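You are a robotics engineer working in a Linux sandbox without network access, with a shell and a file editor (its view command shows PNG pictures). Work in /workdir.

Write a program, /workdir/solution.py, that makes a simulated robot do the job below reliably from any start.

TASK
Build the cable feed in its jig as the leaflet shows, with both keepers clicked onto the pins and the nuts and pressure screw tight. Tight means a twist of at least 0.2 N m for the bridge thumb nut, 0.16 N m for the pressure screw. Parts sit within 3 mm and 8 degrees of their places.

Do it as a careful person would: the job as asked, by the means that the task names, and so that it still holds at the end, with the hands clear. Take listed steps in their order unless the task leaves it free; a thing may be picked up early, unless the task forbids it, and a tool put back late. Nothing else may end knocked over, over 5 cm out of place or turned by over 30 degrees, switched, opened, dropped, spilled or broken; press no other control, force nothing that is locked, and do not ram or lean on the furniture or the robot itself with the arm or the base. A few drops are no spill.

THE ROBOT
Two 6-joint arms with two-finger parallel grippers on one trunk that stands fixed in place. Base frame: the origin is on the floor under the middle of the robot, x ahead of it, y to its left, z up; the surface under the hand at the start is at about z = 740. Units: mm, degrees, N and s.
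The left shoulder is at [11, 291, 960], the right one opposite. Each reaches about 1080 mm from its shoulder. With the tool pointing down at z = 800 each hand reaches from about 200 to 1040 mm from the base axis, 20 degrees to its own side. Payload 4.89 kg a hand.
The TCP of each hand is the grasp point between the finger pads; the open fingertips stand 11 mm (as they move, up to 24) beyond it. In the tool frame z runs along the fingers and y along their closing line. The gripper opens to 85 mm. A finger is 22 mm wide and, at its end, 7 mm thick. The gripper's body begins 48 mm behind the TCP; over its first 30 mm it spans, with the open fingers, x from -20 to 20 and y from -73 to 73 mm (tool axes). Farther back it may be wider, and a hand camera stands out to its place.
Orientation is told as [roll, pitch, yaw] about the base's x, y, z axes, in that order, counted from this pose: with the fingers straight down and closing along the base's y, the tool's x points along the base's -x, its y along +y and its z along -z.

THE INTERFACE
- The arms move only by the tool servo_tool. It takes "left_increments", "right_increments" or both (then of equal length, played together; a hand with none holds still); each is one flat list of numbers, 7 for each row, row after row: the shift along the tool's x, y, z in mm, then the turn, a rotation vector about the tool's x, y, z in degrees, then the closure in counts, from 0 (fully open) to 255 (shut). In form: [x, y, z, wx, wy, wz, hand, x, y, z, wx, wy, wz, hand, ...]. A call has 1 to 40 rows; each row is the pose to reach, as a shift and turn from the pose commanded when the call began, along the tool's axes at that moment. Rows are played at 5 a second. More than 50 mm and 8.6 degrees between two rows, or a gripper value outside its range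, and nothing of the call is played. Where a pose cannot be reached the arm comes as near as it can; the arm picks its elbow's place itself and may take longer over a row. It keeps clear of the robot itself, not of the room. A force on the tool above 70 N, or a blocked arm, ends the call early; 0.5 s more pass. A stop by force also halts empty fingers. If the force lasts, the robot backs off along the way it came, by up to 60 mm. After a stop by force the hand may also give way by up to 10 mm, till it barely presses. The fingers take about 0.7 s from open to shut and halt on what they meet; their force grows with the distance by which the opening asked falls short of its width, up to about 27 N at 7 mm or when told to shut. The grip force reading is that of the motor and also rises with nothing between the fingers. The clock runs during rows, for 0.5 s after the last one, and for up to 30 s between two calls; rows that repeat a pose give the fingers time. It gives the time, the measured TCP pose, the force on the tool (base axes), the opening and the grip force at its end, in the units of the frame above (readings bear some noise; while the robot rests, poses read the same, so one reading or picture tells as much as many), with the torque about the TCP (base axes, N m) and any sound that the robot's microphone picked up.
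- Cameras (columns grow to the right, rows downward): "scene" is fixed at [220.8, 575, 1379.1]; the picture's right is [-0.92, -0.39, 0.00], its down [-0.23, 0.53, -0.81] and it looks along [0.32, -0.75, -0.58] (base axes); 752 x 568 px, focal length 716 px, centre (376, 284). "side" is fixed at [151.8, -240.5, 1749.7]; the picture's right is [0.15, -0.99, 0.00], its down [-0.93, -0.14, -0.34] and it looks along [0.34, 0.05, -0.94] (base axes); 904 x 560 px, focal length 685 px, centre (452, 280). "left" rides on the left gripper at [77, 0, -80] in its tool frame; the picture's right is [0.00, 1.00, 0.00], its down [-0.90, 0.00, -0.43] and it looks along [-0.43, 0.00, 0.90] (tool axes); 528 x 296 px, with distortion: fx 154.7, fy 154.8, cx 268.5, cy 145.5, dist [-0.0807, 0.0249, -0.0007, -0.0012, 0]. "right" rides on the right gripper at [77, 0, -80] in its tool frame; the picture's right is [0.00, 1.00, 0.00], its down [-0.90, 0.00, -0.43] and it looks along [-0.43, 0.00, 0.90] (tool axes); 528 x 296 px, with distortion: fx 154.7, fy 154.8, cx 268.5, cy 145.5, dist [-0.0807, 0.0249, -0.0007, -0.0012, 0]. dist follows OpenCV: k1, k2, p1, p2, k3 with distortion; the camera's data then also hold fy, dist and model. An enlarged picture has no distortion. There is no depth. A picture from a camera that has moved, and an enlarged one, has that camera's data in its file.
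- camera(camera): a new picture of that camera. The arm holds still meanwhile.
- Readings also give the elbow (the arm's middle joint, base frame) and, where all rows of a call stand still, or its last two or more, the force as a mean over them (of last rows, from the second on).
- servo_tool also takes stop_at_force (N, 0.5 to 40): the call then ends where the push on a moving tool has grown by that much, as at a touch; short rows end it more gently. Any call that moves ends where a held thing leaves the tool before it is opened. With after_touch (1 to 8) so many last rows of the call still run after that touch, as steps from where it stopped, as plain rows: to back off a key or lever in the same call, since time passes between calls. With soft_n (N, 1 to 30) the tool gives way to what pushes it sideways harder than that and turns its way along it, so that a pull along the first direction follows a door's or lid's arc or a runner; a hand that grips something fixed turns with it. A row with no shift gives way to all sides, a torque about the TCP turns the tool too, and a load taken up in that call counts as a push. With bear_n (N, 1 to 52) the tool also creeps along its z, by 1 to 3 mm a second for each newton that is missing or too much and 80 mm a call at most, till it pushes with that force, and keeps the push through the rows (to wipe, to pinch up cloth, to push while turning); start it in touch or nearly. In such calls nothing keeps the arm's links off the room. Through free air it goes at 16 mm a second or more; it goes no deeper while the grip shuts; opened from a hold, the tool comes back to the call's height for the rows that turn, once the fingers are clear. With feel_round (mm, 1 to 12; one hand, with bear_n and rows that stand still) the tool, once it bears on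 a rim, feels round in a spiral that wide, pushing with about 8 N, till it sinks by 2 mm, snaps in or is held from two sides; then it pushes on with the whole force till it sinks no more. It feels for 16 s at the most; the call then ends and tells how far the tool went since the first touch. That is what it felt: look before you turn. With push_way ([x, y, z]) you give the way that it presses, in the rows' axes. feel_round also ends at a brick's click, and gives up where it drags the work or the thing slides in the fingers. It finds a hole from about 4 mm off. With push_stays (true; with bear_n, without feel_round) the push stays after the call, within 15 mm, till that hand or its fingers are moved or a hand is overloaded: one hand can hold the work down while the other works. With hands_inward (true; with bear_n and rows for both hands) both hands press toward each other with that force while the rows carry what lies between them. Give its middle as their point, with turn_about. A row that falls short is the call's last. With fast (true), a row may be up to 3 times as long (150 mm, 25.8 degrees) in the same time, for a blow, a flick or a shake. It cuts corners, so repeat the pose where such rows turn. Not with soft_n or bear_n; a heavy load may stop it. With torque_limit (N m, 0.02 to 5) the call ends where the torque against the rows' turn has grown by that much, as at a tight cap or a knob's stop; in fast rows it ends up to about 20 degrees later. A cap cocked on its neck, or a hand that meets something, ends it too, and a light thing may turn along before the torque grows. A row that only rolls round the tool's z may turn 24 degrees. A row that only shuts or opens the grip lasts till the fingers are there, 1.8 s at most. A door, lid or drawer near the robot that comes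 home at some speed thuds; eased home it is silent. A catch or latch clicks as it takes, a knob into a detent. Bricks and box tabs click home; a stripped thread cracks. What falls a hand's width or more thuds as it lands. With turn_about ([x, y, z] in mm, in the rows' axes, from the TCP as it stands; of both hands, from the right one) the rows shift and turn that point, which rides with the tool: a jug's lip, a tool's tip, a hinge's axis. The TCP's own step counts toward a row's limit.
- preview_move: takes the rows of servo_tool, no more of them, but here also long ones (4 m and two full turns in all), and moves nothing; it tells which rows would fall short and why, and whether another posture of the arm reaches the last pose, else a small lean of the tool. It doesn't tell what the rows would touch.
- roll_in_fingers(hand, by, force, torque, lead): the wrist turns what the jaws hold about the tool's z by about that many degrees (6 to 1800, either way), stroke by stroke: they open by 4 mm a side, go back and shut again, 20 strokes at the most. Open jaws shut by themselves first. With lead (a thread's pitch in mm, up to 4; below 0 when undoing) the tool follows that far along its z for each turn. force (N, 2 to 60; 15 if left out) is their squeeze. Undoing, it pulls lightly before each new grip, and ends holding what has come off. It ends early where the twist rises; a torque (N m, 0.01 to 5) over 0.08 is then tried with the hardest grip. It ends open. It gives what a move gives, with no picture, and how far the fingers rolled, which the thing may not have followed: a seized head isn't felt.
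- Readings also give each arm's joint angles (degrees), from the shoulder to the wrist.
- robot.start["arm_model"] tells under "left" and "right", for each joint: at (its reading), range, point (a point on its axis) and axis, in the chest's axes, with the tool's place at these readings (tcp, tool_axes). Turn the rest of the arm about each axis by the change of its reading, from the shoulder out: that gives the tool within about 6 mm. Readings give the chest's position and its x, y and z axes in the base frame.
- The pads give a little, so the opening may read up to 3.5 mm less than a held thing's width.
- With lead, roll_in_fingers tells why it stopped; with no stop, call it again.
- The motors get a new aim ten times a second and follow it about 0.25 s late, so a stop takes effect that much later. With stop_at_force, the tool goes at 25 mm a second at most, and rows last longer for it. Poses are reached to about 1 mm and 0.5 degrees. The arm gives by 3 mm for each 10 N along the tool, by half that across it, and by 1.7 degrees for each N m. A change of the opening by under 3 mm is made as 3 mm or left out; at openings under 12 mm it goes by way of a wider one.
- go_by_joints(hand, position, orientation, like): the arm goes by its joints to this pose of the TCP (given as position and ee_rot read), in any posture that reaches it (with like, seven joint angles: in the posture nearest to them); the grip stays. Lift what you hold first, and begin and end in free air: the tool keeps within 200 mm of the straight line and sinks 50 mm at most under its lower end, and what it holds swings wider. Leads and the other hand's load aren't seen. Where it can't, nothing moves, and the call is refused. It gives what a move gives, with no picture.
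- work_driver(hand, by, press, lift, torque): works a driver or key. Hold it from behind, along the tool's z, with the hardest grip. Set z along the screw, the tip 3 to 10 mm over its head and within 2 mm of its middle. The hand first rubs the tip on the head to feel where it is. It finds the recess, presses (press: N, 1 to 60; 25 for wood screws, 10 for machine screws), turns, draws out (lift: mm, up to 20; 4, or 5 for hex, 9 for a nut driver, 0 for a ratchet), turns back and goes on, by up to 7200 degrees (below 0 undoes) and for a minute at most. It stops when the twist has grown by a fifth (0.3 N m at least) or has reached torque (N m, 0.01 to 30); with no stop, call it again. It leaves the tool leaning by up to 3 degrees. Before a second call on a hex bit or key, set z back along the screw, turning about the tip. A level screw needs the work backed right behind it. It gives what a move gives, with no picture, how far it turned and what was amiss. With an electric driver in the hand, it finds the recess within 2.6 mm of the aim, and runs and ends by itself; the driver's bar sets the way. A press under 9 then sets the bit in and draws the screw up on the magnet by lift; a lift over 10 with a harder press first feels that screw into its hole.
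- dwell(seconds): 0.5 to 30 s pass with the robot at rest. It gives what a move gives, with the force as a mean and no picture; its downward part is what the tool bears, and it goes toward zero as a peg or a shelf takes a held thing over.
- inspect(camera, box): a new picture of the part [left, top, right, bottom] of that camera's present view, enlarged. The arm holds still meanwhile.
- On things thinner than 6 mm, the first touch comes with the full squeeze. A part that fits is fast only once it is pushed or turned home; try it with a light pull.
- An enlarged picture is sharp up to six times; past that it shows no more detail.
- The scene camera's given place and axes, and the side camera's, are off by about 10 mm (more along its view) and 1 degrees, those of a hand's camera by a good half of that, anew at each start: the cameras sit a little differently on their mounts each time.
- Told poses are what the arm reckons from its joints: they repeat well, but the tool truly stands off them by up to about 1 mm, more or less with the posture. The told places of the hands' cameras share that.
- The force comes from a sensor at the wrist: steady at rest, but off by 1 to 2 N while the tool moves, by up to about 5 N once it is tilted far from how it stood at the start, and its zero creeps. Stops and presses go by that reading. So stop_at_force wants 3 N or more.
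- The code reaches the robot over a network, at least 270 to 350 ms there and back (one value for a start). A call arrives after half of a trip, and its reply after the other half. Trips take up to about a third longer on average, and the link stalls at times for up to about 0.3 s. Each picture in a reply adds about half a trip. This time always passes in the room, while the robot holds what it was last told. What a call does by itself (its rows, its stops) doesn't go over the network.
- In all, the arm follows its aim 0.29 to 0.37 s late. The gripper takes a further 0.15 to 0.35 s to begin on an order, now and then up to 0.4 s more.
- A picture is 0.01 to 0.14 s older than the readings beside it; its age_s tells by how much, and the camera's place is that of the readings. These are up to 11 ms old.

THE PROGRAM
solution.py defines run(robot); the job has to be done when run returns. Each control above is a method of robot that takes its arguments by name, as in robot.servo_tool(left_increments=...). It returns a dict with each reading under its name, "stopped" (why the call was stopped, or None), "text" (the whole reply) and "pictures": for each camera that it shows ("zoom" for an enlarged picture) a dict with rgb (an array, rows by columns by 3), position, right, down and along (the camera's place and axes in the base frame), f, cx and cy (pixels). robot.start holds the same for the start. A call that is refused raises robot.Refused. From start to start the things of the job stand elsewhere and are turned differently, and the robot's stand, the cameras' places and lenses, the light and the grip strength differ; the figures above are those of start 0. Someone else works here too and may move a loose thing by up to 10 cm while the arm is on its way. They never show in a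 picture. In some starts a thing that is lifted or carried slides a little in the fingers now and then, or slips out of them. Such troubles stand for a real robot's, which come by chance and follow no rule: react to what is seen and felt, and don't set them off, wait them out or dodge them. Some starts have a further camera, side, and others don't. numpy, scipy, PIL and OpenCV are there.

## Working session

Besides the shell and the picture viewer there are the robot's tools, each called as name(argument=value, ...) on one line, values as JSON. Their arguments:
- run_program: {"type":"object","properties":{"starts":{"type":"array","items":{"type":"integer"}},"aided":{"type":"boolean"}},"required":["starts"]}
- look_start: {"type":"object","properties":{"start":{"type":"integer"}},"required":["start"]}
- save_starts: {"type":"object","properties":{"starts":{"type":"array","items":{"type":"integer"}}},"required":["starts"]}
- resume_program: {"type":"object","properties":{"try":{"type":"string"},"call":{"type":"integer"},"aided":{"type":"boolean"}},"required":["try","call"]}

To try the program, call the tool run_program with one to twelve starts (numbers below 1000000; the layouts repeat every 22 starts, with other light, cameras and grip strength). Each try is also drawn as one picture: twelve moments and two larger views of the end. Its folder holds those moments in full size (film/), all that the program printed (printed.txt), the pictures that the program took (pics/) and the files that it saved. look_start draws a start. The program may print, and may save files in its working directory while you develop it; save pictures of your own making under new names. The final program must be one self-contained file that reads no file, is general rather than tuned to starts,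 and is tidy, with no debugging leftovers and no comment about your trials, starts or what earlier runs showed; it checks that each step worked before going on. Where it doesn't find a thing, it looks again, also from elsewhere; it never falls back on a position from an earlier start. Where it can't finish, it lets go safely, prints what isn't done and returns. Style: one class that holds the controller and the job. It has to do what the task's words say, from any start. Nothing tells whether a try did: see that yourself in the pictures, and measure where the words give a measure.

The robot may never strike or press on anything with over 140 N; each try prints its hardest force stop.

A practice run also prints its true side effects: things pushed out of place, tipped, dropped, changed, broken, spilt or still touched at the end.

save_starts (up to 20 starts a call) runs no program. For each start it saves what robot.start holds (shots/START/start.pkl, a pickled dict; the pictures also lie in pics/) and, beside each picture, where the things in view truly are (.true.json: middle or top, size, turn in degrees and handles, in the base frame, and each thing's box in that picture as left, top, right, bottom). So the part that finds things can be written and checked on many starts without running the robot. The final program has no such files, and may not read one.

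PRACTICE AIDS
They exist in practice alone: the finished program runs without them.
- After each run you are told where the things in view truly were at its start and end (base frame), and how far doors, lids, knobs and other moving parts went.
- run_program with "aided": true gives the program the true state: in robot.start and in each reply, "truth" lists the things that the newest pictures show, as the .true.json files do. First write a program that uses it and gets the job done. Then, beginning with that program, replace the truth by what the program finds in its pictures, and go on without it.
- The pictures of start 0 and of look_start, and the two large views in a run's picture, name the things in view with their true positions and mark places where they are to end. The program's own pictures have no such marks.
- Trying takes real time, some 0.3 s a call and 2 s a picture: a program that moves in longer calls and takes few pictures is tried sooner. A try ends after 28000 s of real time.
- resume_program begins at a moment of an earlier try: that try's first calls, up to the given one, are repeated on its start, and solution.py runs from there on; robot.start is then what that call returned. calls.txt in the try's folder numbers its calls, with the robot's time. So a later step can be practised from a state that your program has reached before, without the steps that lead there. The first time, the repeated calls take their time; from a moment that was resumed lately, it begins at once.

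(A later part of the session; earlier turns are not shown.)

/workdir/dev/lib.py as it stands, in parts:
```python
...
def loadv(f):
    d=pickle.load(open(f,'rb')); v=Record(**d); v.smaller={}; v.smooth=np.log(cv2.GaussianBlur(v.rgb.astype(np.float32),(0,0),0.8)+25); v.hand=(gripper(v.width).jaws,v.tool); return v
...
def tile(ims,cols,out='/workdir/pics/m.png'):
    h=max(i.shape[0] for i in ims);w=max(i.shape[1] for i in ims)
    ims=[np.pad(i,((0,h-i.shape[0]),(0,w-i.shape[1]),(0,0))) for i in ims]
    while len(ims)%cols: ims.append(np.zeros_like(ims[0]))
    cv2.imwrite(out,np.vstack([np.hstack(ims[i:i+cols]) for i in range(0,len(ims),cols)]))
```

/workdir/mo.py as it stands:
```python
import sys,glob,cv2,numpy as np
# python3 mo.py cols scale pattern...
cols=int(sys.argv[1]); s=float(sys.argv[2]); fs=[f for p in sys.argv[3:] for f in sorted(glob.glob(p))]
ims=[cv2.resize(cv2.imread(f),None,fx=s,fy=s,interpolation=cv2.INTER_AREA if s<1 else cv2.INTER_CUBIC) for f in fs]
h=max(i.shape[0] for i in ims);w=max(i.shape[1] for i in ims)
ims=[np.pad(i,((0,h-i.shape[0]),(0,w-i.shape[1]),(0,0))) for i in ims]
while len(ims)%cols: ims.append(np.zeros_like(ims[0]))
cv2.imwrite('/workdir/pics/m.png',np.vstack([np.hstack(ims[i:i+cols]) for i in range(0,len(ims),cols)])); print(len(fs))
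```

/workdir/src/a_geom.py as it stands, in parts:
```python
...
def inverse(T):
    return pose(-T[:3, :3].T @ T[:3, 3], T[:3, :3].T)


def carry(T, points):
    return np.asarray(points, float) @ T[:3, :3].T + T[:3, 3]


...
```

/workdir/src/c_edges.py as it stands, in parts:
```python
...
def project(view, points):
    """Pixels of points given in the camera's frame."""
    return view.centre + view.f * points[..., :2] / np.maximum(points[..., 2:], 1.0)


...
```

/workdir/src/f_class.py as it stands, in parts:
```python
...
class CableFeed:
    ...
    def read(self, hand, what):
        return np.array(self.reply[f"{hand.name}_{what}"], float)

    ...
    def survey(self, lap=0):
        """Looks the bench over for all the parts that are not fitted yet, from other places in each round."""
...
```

```bash
cd /workdir && cut -c1-250 runs/014_start9/log.txt | sed -e 's/stopped in row [0-9]* ([a-z]* hand): //' | head -150
```

```text
calib left 7 [-0.91 -3.47 -1.97  0.26 -0.06 -0.27] 0.8 jig at [511.52 -55.21 757.24] [-0.02 -0.05 -0.13]
calib right 7 [-5.62 -0.76  7.95  0.39 -0.26 -0.09] 0.81 jig at [509.68 -55.08 757.4 ] [ 0.01 -0.04 -0.04]
survey 0 [('bridge', [86, -185, 11], 1.0, 1.16), ('yoke', [-119, -79, 8], 1.0, 1.11), ('screw', [-3, -298, 35], 1.0, 1.05), ('hood', [-88, -268, 10], 1.0, 1.19), ('sleeve', [25, -358, 10], 1.0, 1.24), ('sleeve', [-14, -229, 27], 1.0, 1.22), ('roller'
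=== step 0 lower roller call 53 clock 143.2 real 352
examine lower roller -> lower roller [-219.25   96.48    0.84] [-0.  0.  1.] 1.04 0.69
plan left fit 0.5 34 [-219.25   96.48   31.86    0.      0.      0.    -32.4 ]
last look 0.92 0.79 [0.15 0.12 0.05] [-0.02  0.01  1.4 ]
  call 63 left {'stop_at_force': 7} at [-219.22   96.48   31.48] off aim [-0.13 -0.13 -0.43] F [0.2 0.2 0.9] w 34.4 | 
clasp lower roller 20 19.9
twin [-0.   21.   61.22  0.    0.    0.   90.  ] room 1.7
in hand [0.58, 0.81, 0.8] [-0.69 -0.57  2.31] [-0.09  0.    0.  ]
jig seen 0.75 [-0.16  0.28 -0.18] [-0.01 -0.02  0.02]
  call 70 left {'stop_at_force': 6} at [-0.4  20.68 71.36] off aim [ 0.32  0.11 -0.12] F [ 0.2 -0.1 -0.3] w 19.9 | 
insert [0.41 0.08 8.02] [ 0.24 -0.05  0.01]
seated lower roller 0.72 0.39 [-0.45 -0.45 -0.4 ] [ 0.   -0.39  0.02]
seated lower roller 0.8 0.4 [-1.04 -0.5  -0.47] [-0.    1.5  -0.01]
=== step 1 lower roller call 77 clock 193.9 real 402
examine lower roller -> lower roller [152.83 146.63  -7.1 ] [1. 0. 0.] 1.13 0.73
plan left pass 1.3 50 [152.83 146.63   9.72   0.     0.     0.    -6.53]
last look 1.1 0.85 [ 0.1   0.46 -0.02] [-0.02 -0.04 -0.  ]
  call 86 left {'stop_at_force': 7} at [152.65 147.46   9.69] off aim [-0.26  0.36 -0.01] F [ 0.6 -0.1  0.9] w 49.6 | 
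clasp lower roller 36 35.5
in hand [0.83, 0.8, 0.66] [-0.82 -0.12  0.14] [-0.01 -0.24  0.  ]
meeting 0 [-110.     74.11  254.17  -44.88    0.      0.    -90.  ] [-110.12    7.92  296.6    44.88    0.      0.      0.01]
offered 0.81 [ 0.83 -0.12  0.05] [ 0.09  0.08 -0.08]
  call 97 right {'stop_at_force': 7} at [-109.32   39.28  264.77] off aim [ 0.07 -0.28  0.33] F [-1.3  0.2  0. ] w 30.0 | 
clasp lower roller 20 19.9
twin [ -0.   -21.    61.22   0.     0.     0.   -90.  ] room 1.7
in hand [0.78, 0.76, 0.8] [-0.65 -0.81  0.68] [-0.13  0.    0.01]
jig seen 0.84 [-0.28  0.2  -0.11] [-0.01 -0.01  0.02]
  call 106 right {'stop_at_force': 6} at [  0.48 -19.9   70.11] off aim [-0.22  0.13 -0.14] F [-0.8  0.4  0.1] w 19.9 | 
insert [-0.13  0.24  8.31] [ 0.09  0.12 -0.1 ]
seated lower roller 0.74 0.42 [-0.11  0.32 -0.52] [0.   0.57 0.3 ]
seated lower roller 0.74 0.42 [-0.11  0.32 -0.52] [0.   0.57 0.3 ]
=== step 2 axle pin call 113 clock 269.4 real 493
examine axle pin -> axle pin [ 13.54 124.79  13.  ] [0. 0. 1.] 0.81 0.66
plan left fit 1.9 30 [-22.96 129.49  30.53 -15.     0.     0.     0.  ]
last look 0.83 0.71 [ 0.03  0.04 -0.02] [-0.   -0.02 -0.23]
  call 123 left {'stop_at_force': 7} at [-23.49 129.54  30.53] off aim [-0.57 -0.13  0.03] F [ 0.  -0.1  0.1] w 29.6 | 
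clasp axle pin 16 16.0
twin [-37.    21.    49.15   0.     0.     0.     0.  ] room 1.0
in hand [0.6, 0.75, 0.71] [-4.23 -0.43  3.86] [ 0.   -0.11 -0.01]
jig seen 0.59 [-0.12  0.08 -0.01] [-0.   -0.    0.01]
  call 130 left {'stop_at_force': 6} at [-99.72  21.55  52.25] off aim [-60.98  -0.04  -0.82] F [-0.9  0.   0. ] w 16.0 | the force on the tool changed by as much as was asked; the c
insert [-58.4    0.04  -0.83] [ 0.22 -0.06 -0.17]
  call 131 left {'bear_n': 8, 'push_way': [-0.9999954349641942, 0.002902296644928948, -0.0008406693504848141], 'feel_round': 3} at [-97.42  21.66  54.35] off aim [2.3 0.1 2.1] F [-8.8  0.2 -0.4] w 15.6 | 
felt [-56.4   -0.05   0.97] [0.23 0.24 0.03]
  call 133 left {'stop_at_force': 6} at [-97.42  21.26  54.35] off aim [-58.6  -0.2   0.3] F [-0.5  0.1 -0.5] w 15.6 | the force on the tool changed by as much as was asked; the c
insert [-56.1   -0.25   1.27] [ 0.13  0.44 -0.07]
  call 134 left {'bear_n': 8, 'push_way': [-0.9999534708019593, 0.0011707334220779583, -0.009575260537936505], 'feel_round': 3} at [-37.72  25.8   62.1 ] off aim [59.7   4.54  7.75] F [-0.9  0.3  1.7] w 15.6 | 
felt [3.59 4.28 9.02] [-0.05 -2.66  0.83]
seated axle pin 0.29 0.31 [-0.13  0.28 -0.1 ] [-0.   -0.03 -0.33]
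seated axle pin 0.29 0.33 [-0.22 -2.13  0.25] [ 0.   -0.2   0.08]
Trouble: the axle pin is not in its place.
seated axle pin 0.3 0.31 [-0.19  0.51 -0.01] [-0.   -0.   -0.04]
seated axle pin 0.3 0.35 [-0.21 -1.65 -0.08] [ 0.   -0.31  0.12]
survey 0 [('bridge', [86, -185, 11], 1.0, 1.13), ('yoke', [-119, -79, 8], 1.0, 1.11), ('screw', [-2, -298, 32], 1.0, 1.02), ('hood', [-88, -268, 10], 1.0, 1.19), ('sleeve', [25, -358, 10], 1.0, 1.23), ('sleeve', [-13, -229, 27], 1.0, 1.2), ('roller',
examine axle pin -> axle pin [ 14.02 174.65  13.  ] [0. 0. 1.] 0.8 0.65
plan left fit 0.0 30 [-22.48 174.65  31.15   0.     0.     0.     0.  ]
last look 0.81 0.74 [-0.09  0.08 -0.02] [-0.   -0.04 -0.8 ]
  call 171 left {'stop_at_force': 7} at [-22.2  175.34  30.85] off aim [ 0.38  0.1  -0.25] F [-0.2  0.   0.8] w 29.6 | 
clasp axle pin 16 15.6
twin [-37.    21.    49.15   0.     0.     0.     0.  ] room 1.0
in hand [0.63, 0.7, 0.63] [-2.02 -0.06  2.18] [ 0.   -0.28 -0.04]
jig seen 0.51 [ 0.14 -0.05  0.04] [ 0. -0.  0.]
  call 178 left {'stop_at_force': 6} at [-69.22  21.23  50.72] off aim [-32.83   0.04  -0.78] F [-1.6  0.2 -0.7] w 15.6 | the force on the tool changed by as much as was asked; the 
insert [-30.45   0.19  -0.83] [ 0.02  0.07 -0.13]
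  call 179 left {'bear_n': 8, 'push_way': [-0.9999772725416443, 0.002899344479486588, -0.006086723401298481], 'feel_round': 3} at [-50.52  20.87  50.01] off aim [18.7  -0.36 -0.72] F [-4.3  0.3  0.9] w 15.6 | it sank and
felt [-11.85  -0.16  -1.54] [ 0.12 -0.43 -0.03]
  call 181 left {'stop_at_force': 6} at [-50.52  20.77  50.01] off aim [-14.25  -0.1   -0.  ] F [-2.8 -0.1 -0.2] w 15.6 | the force on the tool changed by as much as was asked; the c
insert [-11.75  -0.26  -1.55] [ 0.12 -0.43 -0.03]
  call 182 left {'bear_n': 8, 'push_way': [-0.999995849685891, 0.0011494104886165784, 0.002641867998634901], 'feel_round': 3} at [-47.12  21.28  55.  ] off aim [3.4  0.51 5.  ] F [-8.6 -2.7 -0.2] w 15.6 | 
felt [-8.44  0.24  3.35] [2.52 0.57 0.04]
  call 184 left {'stop_at_force': 6} at [-47.52  21.18  54.7 ] off aim [-11.24  -0.1   -0.2 ] F [-2.6 -1.3 -2.5] w 15.6 | the force on the tool changed by as much as was asked; the c
insert [-8.74  0.14  3.15] [2.62 0.47 0.04]
  call 185 left {'bear_n': 8, 'push_way': [-0.9999144387863451, 2.0911420816478e-06, -0.013081097133487662], 'feel_round': 3} at [-49.42  18.77  48.3 ] off aim [-1.9 -2.4 -6.4] F [-1.9  1.1  0.2] w 15.6 | it sank and bea
felt [-10.64  -2.26  -3.25] [6.42 0.13 1.13]
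Trouble: the axle pin does not go in.
twin [-38.92  21.08  51.51   0.     0.28   0.    -0.04] room 3.0
in hand [0.69, 0.67, 0.69] [ 0.1  -0.05 -0.07] [-0.   -0.49  0.07]
jig seen 0.52 [ 0.81 -0.    0.09] [ 0.    0.   -0.01]
  call 191 left {'stop_at_force': 6} at [-68.42  21.33  50.72] off aim [-33.13   0.11  -1.09] F [-1.5  0.1 -1.2] w 15.6 | the force on the tool changed by as much as was asked; the 
insert [-30.59   0.24  -1.14] [ 0.22  0.07 -0.19]
  call 192 left {'bear_n': 8, 'push_way': [-0.9998860804633769, 0.00295103323751572, -0.014802617958191218], 'feel_round': 3} at [-49.82  21.37  50.31] off aim [18.6   0.04 -0.42] F [-3.3  0.1 -0.3] w 15.6 | it sank and 
felt [-12.09   0.28  -1.56] [ 0.12 -0.42  0.21]
  call 194 left {'stop_at_force': 6} at [-49.82  21.37  50.31] off aim [-14.49   0.    -0.  ] F [-2.2 -0.3  0.1] w 15.6 | the force on the tool changed by as much as was asked; the c
insert [-11.99   0.28  -1.56] [ 0.22 -0.42  0.21]
  call 195 left {'bear_n': 8, 'push_way': [-0.9999731444933772, -0.0040606831808814295, -0.006100913385035024], 'feel_round': 3} at [-47.62  19.38  54.2 ] off aim [ 2.21 -2.    3.9 ] F [-3.4  0.2 -1.5] w 15.6 | it sank a
felt [-9.88 -1.81  2.14] [2.32 1.08 0.16]
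  call 197 left {'stop_at_force': 6} at [-47.82  19.47  53.7 ] off aim [-12.48   0.2   -0.3 ] F [-2.5  0.3 -1.2] w 15.6 | the force on the tool changed by as much as was asked; the c
insert [-9.98 -1.61  1.84] [2.22 0.98 0.06]
  call 198 left {'bear_n': 8, 'push_way': [-0.9995315297211297, -0.0011634485182459551, -0.030583778067526914], 'feel_round': 3} at [-43.92  22.58  59.  ] off aim [3.9  3.11 5.3 ] F [-9.8 -2.6  0. ] w 15.6 | 
felt [-6.09  1.39  7.14] [-1.59  3.07  0.58]
Trouble: the axle pin does not go in.
in hand [0.6, 0.64, 0.66] [-1.17 -0.07  4.05] [-0.    4.87  0.03]
  call 203 left {'stop_at_force': 4} at [-103.95  404.76   10.71] off aim [ 0.51 -0.38  0.29] F [-0.4  0.3  0.3] w 15.6 | 
set down [-65. 405. -17.] [-104.46  405.14   13.42    0.      0.3     0.      0.06] [-0.08  0.    1.  ] [ 0.51 -0.38 -2.71]
examine axle pin -> axle pin [-67.99 403.87 -11.09] [-0.08  0.    1.  ] 0.9 0.69
plan left fit 0.8 30 [-102.98  404.37    9.8     0.06    4.4     0.     -0.81]
last look 0.93 0.72 [ 0.01  0.04 -0.03] [-0.   -0.02 -0.22]
  call 214 left {'stop_at_force': 7} at [-102.76  405.27    9.61] off aim [ 0.22  0.72 -0.16] F [-0.1  0.2  0.4] w 29.3 | 
clasp axle pin 16 15.6
twin [-37.    21.    49.15   0.     0.     0.    -0.  ] room 1.0
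in hand [0.71, 0.7, 0.71] [-0.11 -0.43  0.2 ] [ 0.   -0.01 -0.13]
jig seen 0.55 [ 0.12  0.4  -0.  ] [-0.   -0.   -0.02]
  call 221 left {'stop_at_force': 6} at [-68.73  21.93  48.62] off aim [-34.29  -0.03  -0.5 ] F [ 0.4  0.2 -0.9] w 15.6 | the force on the tool changed by as much as was asked; the 
insert [-31.75   0.    -0.73] [ 0.22  0.14 -0.22]
  call 222 left {'bear_n': 8, 'push_way': [-0.9999762140769379, 0.006398985397187921, -0.0025737649932709617], 'feel_round': 3} at [-49.22  20.77  48.71] off aim [19.5  -1.15  0.08] F [-3.1  1.   1.2] w 15.6 | it sank an
felt [-12.35  -1.15  -0.64] [-1.18  0.23  0.59]
  call 224 left {'stop_at_force': 6} at [-49.22  20.77  48.71] off aim [-14.75   0.    -0.  ] F [-1.8  0.4  0. ] w 15.6 | the force on the tool changed by as much as was asked; the c
insert [-12.25  -1.15  -0.64] [-1.18  0.23  0.59]
  call 225 left {'bear_n': 8, 'push_way': [-0.999961903894913, -0.007661808185585136, -0.004181800352494039], 'feel_round': 3} at [-49.23  22.27  49.01] off aim [-0.   1.5  0.3] F [-1.2 -0.1 -0.4] w 15.6 | it sank and be
felt [-12.25   0.35  -0.34] [ 0.32  0.34 -0.02]
  call 226 left {'stop_at_force': 6} at [-49.23  22.27  48.91] off aim [-14.75   0.    -0.1 ] F [-1.7 -0.2  0. ] w 15.6 | the force on the tool changed by as much as was asked; the c
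insert [-12.25   0.35  -0.44] [ 0.32  0.34 -0.02]
  call 227 left {'bear_n': 8, 'push_way': [-0.9999772725416444, 0.0029311745995708937, -0.006071459103170697], 'feel_round': 3} at [-48.82  20.57  49.8 ] off aim [ 0.4 -1.7  0.9] F [-2.5  1.3 -1. ] w 15.6 | it sank and b
felt [-11.85  -1.35   0.46] [-1.08  0.23  1.08]
Trouble: the axle pin does not go in.
twin [-37.1   21.51  49.35   0.     0.01   0.    -0.13] room 1.1
in hand [0.69, 0.72, 0.71] [-0.03  0.19  0.3 ] [ 0.    1.09 -0.11]
jig seen 0.53 [ 1.29 -0.12  0.1 ] [ 0.    0.01 -0.01]
  call 233 left {'stop_at_force': 6} at [-68.73  21.53  48.62] off aim [-34.78   0.02  -0.03] F [ 0.1  0.  -0.9] w 15.6 | the force on the tool changed by as much as was asked; the 
insert [-32.55   0.25  -0.44] [-0.08  0.12  0.09]
  call 234 left {'bear_n': 8, 'push_way': [-0.9998579792383488, 0.0029283154137677227, 0.01659657561798055], 'feel_round': 3} at [-49.13  22.77  49.51] off aim [19.6   1.25  0.88] F [-2.6 -0.3 -0.6] w 15.6 | it sank and 
felt [-12.95   1.5    0.45] [ 0.72  0.71 -0.5 ]
  call 235 left {'stop_at_force': 6} at [-49.23  22.77  49.41] off aim [-15.55  -0.    -0.1 ] F [-2.2 -0.2 -0.3] w 15.6 | the force on the tool changed by as much as was asked; the c
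insert [-13.05   1.5    0.35] [ 0.73  0.81 -0.6 ]
  call 236 left {'bear_n': 8, 'push_way': [-0.9998761322225214, 0.015061378626592294, 0.004568926087993687], 'feel_round': 3} at [-47.92  20.18  51.  ] off aim [ 1.31 -2.6   1.6 ] F [-8.6  5.6 -0.4] w 15.6 | 
felt [-11.85  -1.1    1.84] [ 3.74  1.67 -0.9 ]
  call 238 left {'stop_at_force': 6} at [-48.42  20.17  50.6 ] off aim [-14.75  -0.    -0.3 ] F [-3.4  0.2 -1.6] w 15.6 | the force on the tool changed by as much as was asked; the c
insert [-12.25  -1.1    1.54] [ 3.84  1.88 -0.7 ]
  call 239 left {'bear_n': 8, 'push_way': [-0.9997481371946425, 0.017805684914376653, -0.013660884326153819], 'feel_round': 3} at [-46.12  21.08  52.8 ] off aim [2.3 0.9 2.2] F [-12.9   0.1   2.5] w 15.6 | 
felt [-10.15   0.2    3.84] [2.42 2.52 0.58]
Trouble: the axle pin does not go in.
in hand [0.64, 0.7, 0.7] [-3.61  0.08  4.02] [ 0.   -0.07  0.03]
  call 244 left {'stop_at_force': 4} at [-103.65  405.06   11.11] off aim [ 0.18 -0.25  0.19] F [-0.5  0.3  1.3] w 15.6 | 
set down [-65. 405. -17.] [-103.83  405.31   13.91   -0.      3.39    0.     -0.22] [-0.08  0.    1.  ] [ 0.18 -0.25 -2.81]
examine axle pin -> axle pin [-68.46 404.67 -11.09] [-0.08  0.    1.  ] 0.93 0.71
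plan left fit 0.8 30 [-103.46  405.01    9.8     0.04    4.4     0.     -0.56]
last look 0.91 0.73 [ 0.22 -0.16 -0.02] [-0.   -0.04 -0.34]
  call 255 left {'stop_at_force': 7} at [-103.45  404.96    9.21] off aim [-0.2  -0.09 -0.55] F [-0.4 -0.1  0.6] w 29.3 | 
clasp axle pin 16 15.6
twin [-37.    21.    49.15   0.     0.     0.    -0.  ] room 1.0
in hand [0.63, 0.69, 0.72] [-3.87 -0.17  3.99] [-0.    0.41  0.1 ]
jig seen 0.55 [0.83 0.64 0.06] [ 0.    0.   -0.03]
  call 262 left {'stop_at_force': 6} at [-97.32  21.76  52.35] off aim [-58.93  -0.11  -0.63] F [-1.6 -0.2 -0.4] w 15.6 | the force on the tool changed by as much as was asked; the c
insert [-57.14   0.01  -0.57] [-0.18  0.16 -0.14]
  call 263 left {'bear_n': 8, 'push_way': [-0.9999897191866665, 0.001169319751680614, 0.004381119981252059], 'feel_round': 3} at [-94.63  23.47  53.55] off aim [2.7  1.71 1.2 ] F [-9.9  0.3  0.3] w 15.6 | 
felt [-54.55   1.81   0.73] [ 0.02  0.16 -0.04]
  call 265 left {'stop_at_force': 6} at [-94.83  23.56  53.95] off aim [-57.15  -0.     0.3 ] F [-1.5  0.1 -1.1] w 15.6 | the force on the tool changed by as much as was asked; the c
```

```bash
cd /workdir && cat > dev/steplog.sh <<'E'
#!/bin/bash
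# steplog.sh run from to
awk -v a=$2 -v b=$3 '/^=== step/{s=$3} s!=""&&s>=a&&s<=b' runs/$1/log.txt | sed -E -e "s/, 'push_way': \[[^]]*\]//" -e 's/the force on the tool changed.*/touch/' -e 's/stopped in row [0-9]* \([a-z]* hand\): //' -e 's/stop_at_force/saf/' -e 's/^survey.*/survey/' | tr -s ' ' | cut -c1-${4:-190}
E
chmod +x dev/steplog.sh; for s in 3 15 4; do echo "##### $s"; dev/steplog.sh 014_start$s 2 3 | grep -v "^examine\|^twin\|^seated\|saf': 7"; done
```

```text
##### 3
=== step 2 axle pin call 167 clock 438.4 real 782
plan left fit 1.9 30 [-22.39 129.24 30.53 -15. 0. 0. 0. ]
last look 0.82 0.69 [ 0.08 0.64 -0.01] [ 0. -0.03 0.16]
clasp axle pin 16 16.0
in hand [0.38, 0.62, 0.59] [-3.21 -0.32 11.41] [-0. 12.63 0.12]
jig seen 0.68 [-0.45 0.26 -0.08] [-0.01 -0.01 0.02]
 call 183 left {'saf': 6} at [-74.14 21.8 50.93] off aim [-30.59 0.21 -0.15] F [ 1.8 -0.6 -2.5] w 15.6 | touch
insert [-27.97 0.31 -0.14] [ 0.06 -0.08 -0.27]
 call 184 left {'bear_n': 8, 'feel_round': 3} at [-39.94 21.62 52.64] off aim [34.2 -0.18 1.71] F [-2.5 -0.7 -3.2] w 15.6 | it sank and bears again, or is held from two sides; the comm
felt [5.93 0.13 1.17] [-0.03 0.72 -0.39]
=== step 3 axle pin call 192 clock 492.3 real 848
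plan left fit 0.0 30 [-22.18 174.77 31.15 0. 0. 0. 0. ]
last look 0.78 0.73 [ 0.05 0.31 -0.02] [-0. -0.04 -0.8 ]
clasp axle pin 16 15.6
in hand [0.66, 0.66, 0.68] [-0.33 -0.39 0.03] [0. 0.15 0.12]
jig seen 0.61 [-0.16 0.17 -0.02] [ 0. -0.01 -0.03]
 call 208 left {'saf': 6} at [-69.73 -20.31 48.1 ] off aim [-34.81 0.1 -0.79] F [-0.1 -0.2 -0.3] w 15.6 | touch
insert [-32.18 0.19 -0.95] [ 0.14 0.04 -0.12]
 call 209 left {'bear_n': 8, 'feel_round': 3} at [-36.83 -19.89 48.71] off aim [32.9 0.43 0.61] F [-0.6 -2.5 -1.1] w 15.6 | it sank and bears again, or is held from two sides; the comm
felt [ 0.73 0.62 -0.34] [ 0.34 0.44 -0.52]
##### 15
=== step 2 axle pin call 100 clock 240.5 real 448
plan left fit 1.9 30 [-22.39 129.42 30.53 -15. 0. 0. 0. ]
last look 0.82 0.65 [-0.62 0.08 -0.03] [ 0. 0.01 -0.3 ]
clasp axle pin 16 16.0
in hand [0.62, 0.67, 0.64] [-1.97 0.52 2.13] [ 0. -0.54 0.1 ]
jig seen 0.33 [-0.47 0.22 -0.02] [ 0. -0.01 -0.03]
 call 116 left {'saf': 6} at [-70.36 20.19 51.76] off aim [-33.84 -0.19 -0.02] F [ 1.2 -1.1 0.2] w 15.5 | touch
insert [-31.58 -0.22 0.12] [ 0.08 -0.28 -0.2 ]
 call 117 left {'bear_n': 8, 'feel_round': 3} at [-36.46 19.68 49.82] off aim [33.9 -0.5 -1.93] F [-2. -0.7 0.2] w 15.5 | it sank and bears again, or is held from two sides; the comm
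felt [ 2.32 -0.73 -1.82] [0.07 2.92 0.29]
=== step 3 axle pin call 124 clock 291.3 real 517
plan left fit 0.0 30 [-22.35 174.59 31.15 0. 0. 0. 0. ]
last look 0.85 0.75 [-0.59 -0. -0.02] [-0. -0.03 -0.69]
clasp axle pin 16 15.5
in hand [0.65, 0.71, 0.74] [-3.27 0.49 2.34] [ 0. -1.36 0.16]
jig seen 0.41 [ 0.03 0.12 -0.02] [ 0. 0. -0.04]
 call 140 left {'saf': 6} at [-70.06 -21.41 51.87] off aim [-32.9 0.01 -0.44] F [-1.6 -1. -0.3] w 15.5 | touch
insert [-30.31 0.05 -0.54] [-0.22 -0. -0.22]
 call 141 left {'bear_n': 8, 'feel_round': 3} at [-36.27 -22.22 49.33] off aim [33.8 -0.8 -2.53] F [-1.4 0. -0.5] w 15.5 | it sank and bears again, or is held from two sides; the comm
felt [ 3.48 -0.75 -3.07] [0.37 1.3 0.46]
##### 4
=== step 2 axle pin call 134 clock 318.7 real 584
plan left fit 1.9 30 [-23.27 129.12 30.53 -15. 0. 0. 0. ]
last look 0.82 0.69 [ 0.12 0.14 -0.01] [-0. -0.03 0.02]
clasp axle pin 16 16.0
in hand [0.68, 0.58, 0.6] [-0.9 -0.58 0.02] [-0. -0.39 -0.3 ]
jig seen 0.56 [ 0.05 -0.35 0.05] [ 0. 0. -0.]
 call 150 left {'saf': 6} at [-70.4 21.69 49.23] off aim [-35.7 0.27 -0.32] F [-0.9 -0.6 -0.4] w 16.0 | touch
insert [-32.69 0.27 -0.25] [-0.05 0.37 -0.39]
 call 151 left {'bear_n': 8, 'feel_round': 3} at [-36.6 21.36 49.29] off aim [33.8 -0.34 0.06] F [-1.5 -0.4 -0.1] w 16.0 | it sank and bears again, or is held from two sides; the comm
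felt [ 1.11 -0.07 -0.18] [0.35 1.77 0.2 ]
=== step 3 axle pin call 158 clock 366.6 real 639
plan left fit 0.0 30 [-23.12 174.47 31.15 0. 0. 0. 0. ]
last look 0.83 0.73 [-0.19 -0.08 -0.03] [-0. -0.04 -0.74]
clasp axle pin 16 15.6
 call 169 left {} at [-23.08 174.69 55.24] off aim [ 0.23 -0.17 0.15] F [-0.5 -0.6 -0.6] w 0.0 | the held thing left the tool; the commanded pose is now the 
Trouble: the axle pin slipped out of the fingers.
survey
plan left fit 5.8 30 [-11.13 174.64 42.32 0.04 10.73 0. -0.07]
last look 0.86 0.68 [-0.1 -0.22 -0.01] [-0. -0.07 -0.53]
clasp axle pin 16 16.0
in hand [0.69, 0.76, 0.69] [-3.11 -0.56 2.27] [ 0. -1.33 -0.21]
jig seen 0.6 [ 0.39 -0.39 0.04] [0. 0. 0.01]
 call 207 left {'saf': 6} at [-70.71 -20.8 55.06] off aim [-33.87 -0.04 0.03] F [-1.5 -0.2 -1. ] w 15.6 | touch
insert [-31.55 -0.11 0.19] [ 0.15 -0.07 0.11]
 call 208 left {'bear_n': 8, 'feel_round': 3} at [-36.92 -20.44 52.82] off aim [33.8 0.36 -2.24] F [-3.2 0. -0.6] w 15.6 | it sank and bears again, or is held from two sides; the comm
felt [ 2.24 0.25 -2.15] [0.16 0.83 0.2 ]
```

```bash
cd /workdir/runs/014_start9 && ls s*_02_sight_load* && python3 ../../mo.py 3 1.0 's*_02_sight_load*'
```

```text
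s043_02_sight_load_4.jpg
s060_02_sight_load_1.jpg
s062_02_sight_load_3.jpg
s064_02_sight_load_5.jpg
s068_02_sight_load_7.jpg
s070_02_sight_load_9.jpg
s072_02_sight_load_1.jpg
s076_02_sight_load_3.jpg
s078_02_sight_load_5.jpg
9
```

View /workdir/pics/m.png

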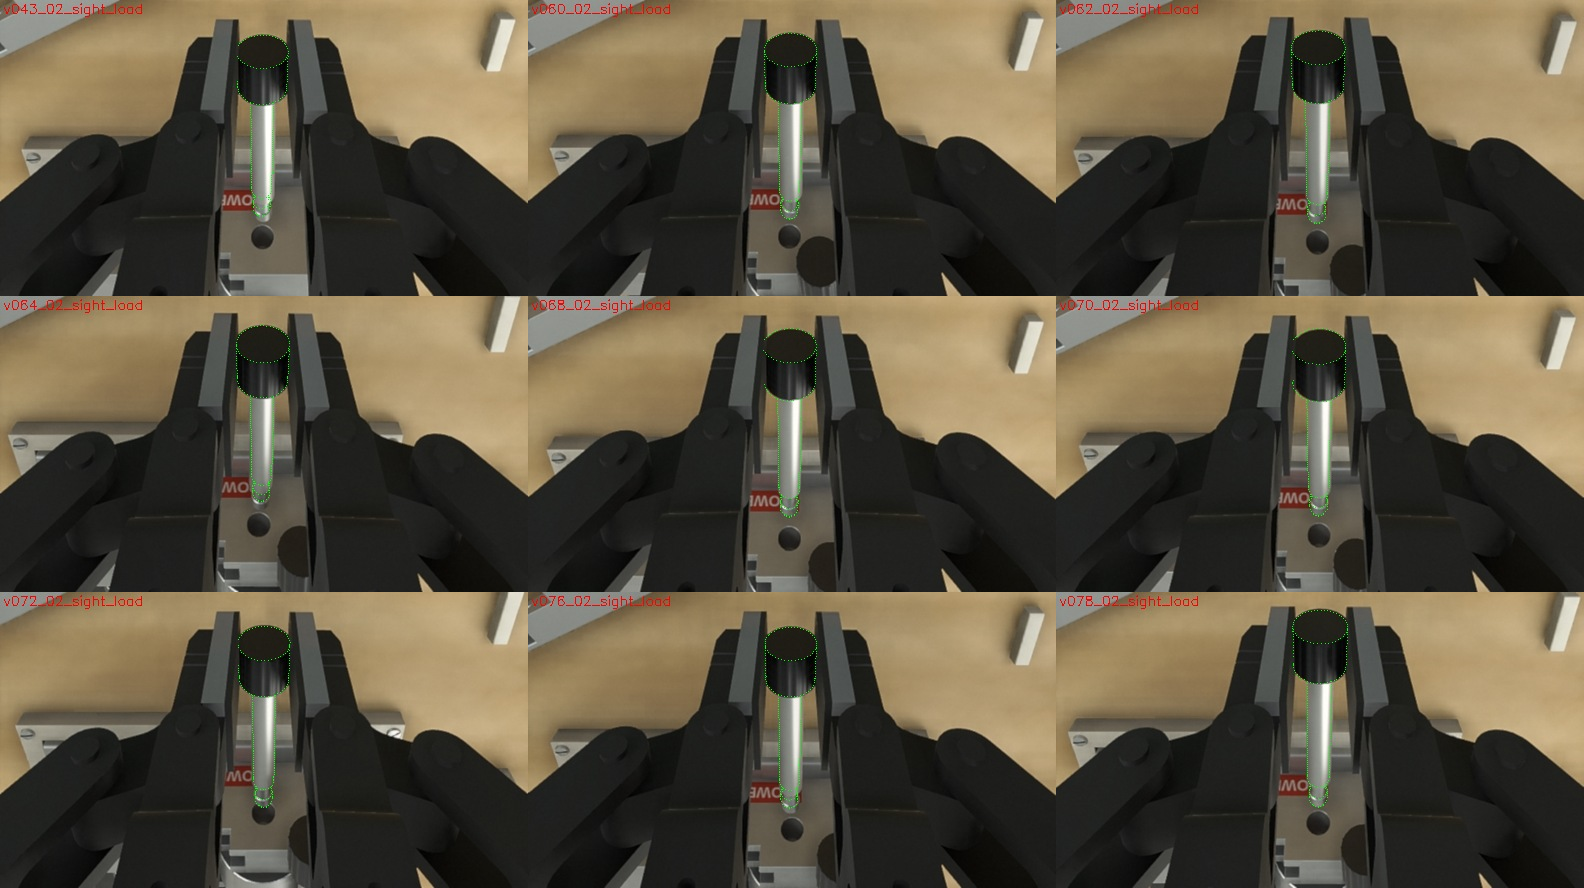

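```bash
cd /workdir && for s in 19; do echo "##### $s"; dev/steplog.sh 014_start$s 2 3 170| grep -v "^twin\|saf': 7"; done;  echo "##### 5"; dev/steplog.sh 014_start5 2 3 150| grep -v "^twin\|saf': 7" | head -70
```

```text
##### 19
=== step 2 axle pin call 151 clock 381.1 real 661
examine axle pin -> axle pin [ 13.74 124.63 13. ] [0. 0. 1.] 0.8 0.65
plan left fit 1.9 30 [-22.76 129.33 30.53 -15. 0. 0. 0. ]
last look 0.81 0.7 [-0.3 -0.36 -0.02] [-0. -0.03 -0.2 ]
clasp axle pin 16 16.0
in hand [0.59, 0.55, 0.61] [ 0.36 -0.55 0.39] [ 0. -0.12 -0.07]
jig seen 0.6 [-0.19 -0.41 0.03] [ 0.01 -0. -0.01]
 call 167 left {'saf': 6} at [-70.21 20.83 48.9 ] off aim [-35.72 -0.33 -0.66] F [-1.3 1.2 -0.2] w 16.0 | touch
insert [-33.43 -0.36 -0.74] [-0.15 -0.28 0.1 ]
 call 168 left {'bear_n': 8, 'feel_round': 3} at [-37.11 21.2 49.37] off aim [33.1 0.37 0.47] F [-1. -0.8 0.2] w 16.0 | it sank and bears again, or is held from two sides
felt [-0.33 0.01 -0.27] [0.25 0.22 0.1 ]
seated axle pin 0.71 0.55 [ 0.22 -0.57 -0.11] [0. 0.43 0.17]
seated axle pin 0.71 0.57 [ 0.21 -0.75 -0.31] [-0. 0.74 -0.14]
=== step 3 axle pin call 175 clock 431.3 real 721
examine axle pin -> axle pin [ 13.64 174.41 13. ] [0. 0. 1.] 0.81 0.67
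plan left fit 0.0 30 [-22.86 174.41 31.15 0. 0. 0. 0. ]
last look 0.83 0.74 [-0.1 -0.15 -0.02] [-0. -0.05 -0.81]
clasp axle pin 16 15.6
 call 187 left {} at [-81.15 47.71 186.19] off aim [ 31.85 68.71 137.04] F [ 0.8 0.8 -0.2] w 0.0 | the held thing left the tool; the commanded pose is now the
Trouble: the axle pin slipped out of the fingers.
seated axle pin 0.29 0.27 [-0.56 -0.41 -0.52] [-0. -0.89 0.13]
seated axle pin 0.24 0.3 [0.34 0.06 0.06] [ 0. -0.76 0.11]
survey
examine axle pin -> axle pin [-21.16 94.55 5.91] [-0.08 -0. 1. ] 0.86 0.67
Trouble: the axle pin cannot be got at.
seated axle pin 0.24 0.28 [-0.57 -0.04 -0.54] [ 0. -0.52 -0.14]
seated axle pin 0.25 0.34 [ 0.35 -0.56 0.07] [ 0. -0.58 0.09]
survey
examine axle pin -> axle pin [-21.18 94.42 5.91] [-0.08 -0. 1. ] 0.9 0.69
Trouble: the axle pin cannot be got at.
seated axle pin 0.28 0.28 [-0.67 -0.24 -0.42] [-0. -0.31 0.15]
seated axle pin 0.24 0.34 [ 0.41 -0.19 0.06] [ 0. -0.41 0.33]
survey
examine axle pin -> axle pin [-21.61 94.66 5.91] [-0.08 -0. 1. ] 0.86 0.66
Trouble: the axle pin cannot be got at.
seated axle pin 0.25 0.27 [-0.72 -0.15 -0.25] [ 0. 0.17 -0.08]
seated axle pin 0.3 0.28 [-0.65 -0.2 -1. ] [ 0. -1.26 0.05]
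survey
examine axle pin -> axle pin [-21.11 94.42 5.91] [-0.08 -0. 1. ] 0.86 0.67
Trouble: the axle pin cannot be got at.
seated axle pin 0.27 0.27 [-0.61 -0.39 -0.47] [-0. -0.21 0.26]
seated axle pin 0.24 0.34 [0.46 1.08 0.03] [-0. -0.39 0.03]
survey
examine axle pin -> axle pin [-21.06 94.4 5.91] [-0.08 -0. 1. ] 0.88 0.68
Trouble: the axle pin cannot be got at.
Traceback (most recent call last):
 File "solution.py", line 1755, in run
 j.step(kind,seat)
 ~~~~~~^^^^^^^^^^^
 File "solution.py", line 1654, in step
 raise RuntimeError(f"the {kind.name} could not be fitted")
RuntimeError: the axle pin could not be fitted

##### 5
=== step 2 axle pin call 113 clock 274.7 real 474
examine axle pin -> axle pin [ 13.81 124.58 13. ] [0. 0. 1.] 0.8 0.64
plan left fit 1.9 30 [-22.69 129.28 30.53 -15. 0. 0. 0. ]
last look 0.81 0.65 [-0.2 -0.5 -0.03] [-0. -0.04 -0.54]
clasp axle pin 16 16.0
in hand [0.38, 0.29, 0.39] [-0.2 -0.65 -0.08] [ 0. -0.11 0.05]
jig seen 0.59 [-0.25 -0.71 -0.03] [ 0. -0. 0.]
 call 130 left {'saf': 6} at [-98.42 21.08 47.59] off aim [-63.84 0.14 -1.11] F [ 0.5 0.2 -0.5] w 15.6 | touch
insert [-61. 0.18 -1.51] [ 0.08 0.28 -0.06]
 call 131 left {'bear_n': 8, 'feel_round': 3} at [-61.02 23.66 57.4 ] off aim [37.39 2.58 9.8 ] F [-0.8 0.8 0.7] w 15.6 | it sank and bears again, or 
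felt [-23.6 2.76 8.29] [ 0.02 3.28 -1.46]
 call 132 left {'saf': 6} at [-53.02 23.18 59.1 ] off aim [-18.1 -0.48 1.7 ] F [-0.1 0.9 1. ] w 15.6 | touch
insert [-15.6 2.28 9.99] [-0.09 3.18 -1.36]
 call 133 left {'bear_n': 8, 'feel_round': 3} at [-37.62 24.52 62.9 ] off aim [15.4 1.33 3.8 ] F [-1.7 0.1 0.8] w 15.6 | it sank and bears again, or i
felt [-0.21 3.61 13.79] [ 0.02 3.98 -1.36]
seated axle pin 0.39 0.36 [-0.13 -0.43 -0.07] [ 0. -0.32 0.94]
seated axle pin 0.4 0.39 [-0.19 -1.91 -0.03] [ 0. -0.06 0.64]
Trouble: the axle pin is not in its place.
seated axle pin 0.38 0.34 [-0.12 -0.54 0.09] [ 0. -0.35 0.52]
seated axle pin 0.41 0.37 [-0.19 -1.92 0.42] [ 0. -0.23 0.56]
survey
examine axle pin -> axle pin [ 13.68 174.61 13. ] [0. 0. 1.] 0.82 0.67
plan left fit 0.0 30 [-22.82 174.61 31.15 0. 0. 0. 0. ]
last look 0.85 0.75 [-0.33 -0.76 -0.03] [-0. -0.04 -0.76]
clasp axle pin 16 15.6
in hand [0.56, 0.56, 0.56] [ 0.29 -0.74 0.26] [-0. 0.09 -0.01]
jig seen 0.6 [ 0.25 -0.47 0.05] [ 0.01 0. -0.01]
 call 177 left {'saf': 6} at [-69.62 21.53 48.8 ] off aim [-35.66 0.21 -0.55] F [ 1.5 -0.2 -0.8] w 15.6 | touch
insert [-33.13 0.26 -0.61] [ 0.07 -0.03 0.21]
 call 178 left {'bear_n': 8, 'feel_round': 3} at [-53.91 18.76 51.91] off aim [15.7 -2.77 3.11] F [-0.9 0.8 -1.2] w 15.6 | it sank and bears again, or
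felt [-17.43 -2.5 2.5 ] [3.06 1.41 1.27]
 call 179 left {'saf': 6} at [-54.11 18.86 51.51] off aim [-20.13 0.1 -0.4 ] F [-0.5 0.8 -1.2] w 15.6 | touch
insert [-17.63 -2.4 2.1 ] [3.06 1.61 1.27]
 call 180 left {'bear_n': 8, 'feel_round': 3} at [-51.12 22.48 55.5 ] off aim [2.99 3.61 3.99] F [ -6.5 -13.3 1.7] w 15.6 | 
felt [-14.64 1.01 6. ] [0.85 2.59 1.29]
 call 182 left {'saf': 6} at [-51.12 22.08 55.3 ] off aim [-17.14 -0.2 -0.1 ] F [-0.1 -1.7 -0.3] w 15.6 | touch
insert [-14.64 0.81 5.9 ] [0.94 2.89 1.28]
 call 183 left {'bear_n': 8, 'feel_round': 3} at [-49.62 19.88 56.11] off aim [ 1.5 -2.2 0.8] F [-5.6 1.4 -1.1] w 15.6 | 
felt [-13.13 -1.29 6.7 ] [-0.24 4.38 3.1 ]
Trouble: the axle pin does not go in.
in hand [0.61, 0.58, 0.53] [-0.06 -0.62 0.26] [0. 0.1 0.14]
jig seen 0.58 [-0.07 -0.71 -0.03] [ 0. -0. 0.01]
 call 190 left {'saf': 6} at [-69.22 21.83 49.2 ] off aim [-35.08 -0.03 -0.1 ] F [ 1.8 -0.5 -0.4] w 15.6 | touch
insert [-32.32 0.27 -0.31] [-0.12 0.18 0.05]
 call 191 left {'bear_n': 8, 'feel_round': 3} at [-50.11 17.88 55.31] off aim [19.11 -3.95 6.11] F [-1.8 0.5 0.7] w 15.6 | it sank and bears again, or
felt [-13.21 -3.68 5.8 ] [4.47 1.62 0.61]
 call 192 left {'saf': 6} at [-50.31 17.88 55.01] off aim [-15.91 -0. -0.3 ] F [-0.7 0.3 -0.7] w 15.6 | touch
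insert [-13.41 -3.68 5.5 ] [4.46 1.72 0.7 ]
 call 193 left {'bear_n': 8, 'feel_round': 3} at [-45.12 19.7 61.21] off aim [5.2 1.82 6.2 ] F [-9.1 -1.2 -0.8] w 15.6 | 
felt [-8.32 -1.86 11.6 ] [ 4.96 4.5 -0.03]
 call 195 left {'saf': 6} at [-45.82 19.6 60.61] off aim [-11.42 -0.1 -0.5 ] F [-2.1 -0.3 -2.3] w 15.6 | touch
insert [-8.92 -1.96 11.1 ] [4.76 4.5 0.08]
 call 196 left {'bear_n': 8, 'feel_round': 3} at [-40.62 19.42 66.41] off aim [ 5.2 -0.18 5.8 ] F [-3.3 -8. -4.1] w 16.0 | 
felt [-3.72 -2.14 16.9 ] [6.32 5.05 0.69]
Trouble: the axle pin does not go in.
in hand [0.53, 0.74, 0.7] [-1.96 -0.24 -1.77] [ 0.01 -5.36 0.08]
glide missed [-104.07 408.13 29.88] [-99.89 406.46 23.93] clock: 580.0 | left_position: [556.4, 452.8, 787.4] | left_ee_rot: [1.0, 9.5, 1.2] | left_wr
 call 202 left {'saf': 4} at [-99.96 406.6 9.69] off aim [-0.08 0.14 0.76] F [-0.1 0.2 2.9] w 15.6 | 
set down [-65. 405. -17.] [-99.89 406.46 11.93 -0. 9.57 0. 0.21] [-0.08 0. 1. ] [-0.08 0.14 -2.24]
examine axle pin -> axle pin [-66.31 405.3 -11.09] [-0.08 0. 1. ] 0.88 0.68
plan left fit 0.8 30 [-101.31 405.58 9.8 0.04 4.4 0. -0.47]
last look 0.84 0.71 [ 0.06 -0.6 -0.03] [-0. -0.02 -0.29]
clasp axle pin 16 15.6
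in hand [0.68, 0.68, 0.68] [ 0.23 -0.51 0.18] [ 0. -0.14 -0.05]
jig seen 0.39 [ 0.41 -0.2 0.05] [0. 0. 0.]
 call 220 left {'saf': 6} at [-97.32 21.58 48.29] off aim [-64.07 -0.02 -1.06] F [-2.5 0.5 -0.9] w 15.6 | touch
insert [-60.6 0.04 -1.12] [-0.02 0.64 -0.25]
 call 221 left {'bear_n': 8, 'feel_round': 3} at [-55.72 21.96 49.4 ] off aim [41.6 0.37 1.11] F [-1. 0.3 0.3] w 15.6 | it sank and bears again, or is
felt [-19. 0.41 -0.01] [-0.73 -1.55 -1.05]
 call 222 left {'saf': 6} at [-55.72 21.86 49.2 ] off aim [-21.5 -0.1 -0.2] F [-0.1 0.6 -0.2] w 15.6 | touch
```

```bash
cd /workdir && export OMP_NUM_THREADS=1 && cat > dev/t_pin.py <<'E'
exec(open('/workdir/dev/lib.py').read())
fs=['runs/014_start4/'+f.split('/')[-1] for f in sorted(glob.glob('runs/014_start4/v*_03_examine.pkl'))[:2]]+sorted(glob.glob('runs/014_start19/v*_03_grasp.pkl'))[:1]+sorted(glob.glob('runs/014_start9/v*_02_grasp.pkl'))[2:3]
ims=[]
for f in fs:
    v=loadv(f); c=project(v,carry(inverse(v.eye),v.point)).round().astype(int)
    im=v.rgb[:,max(c[0]-70,0):c[0]+70,::-1]
    ims.append(cv2.resize(im,None,fx=3,fy=3,interpolation=cv2.INTER_CUBIC))
tile(ims,4)
E
python3 dev/t_pin.py
```

```text
(no output)
```

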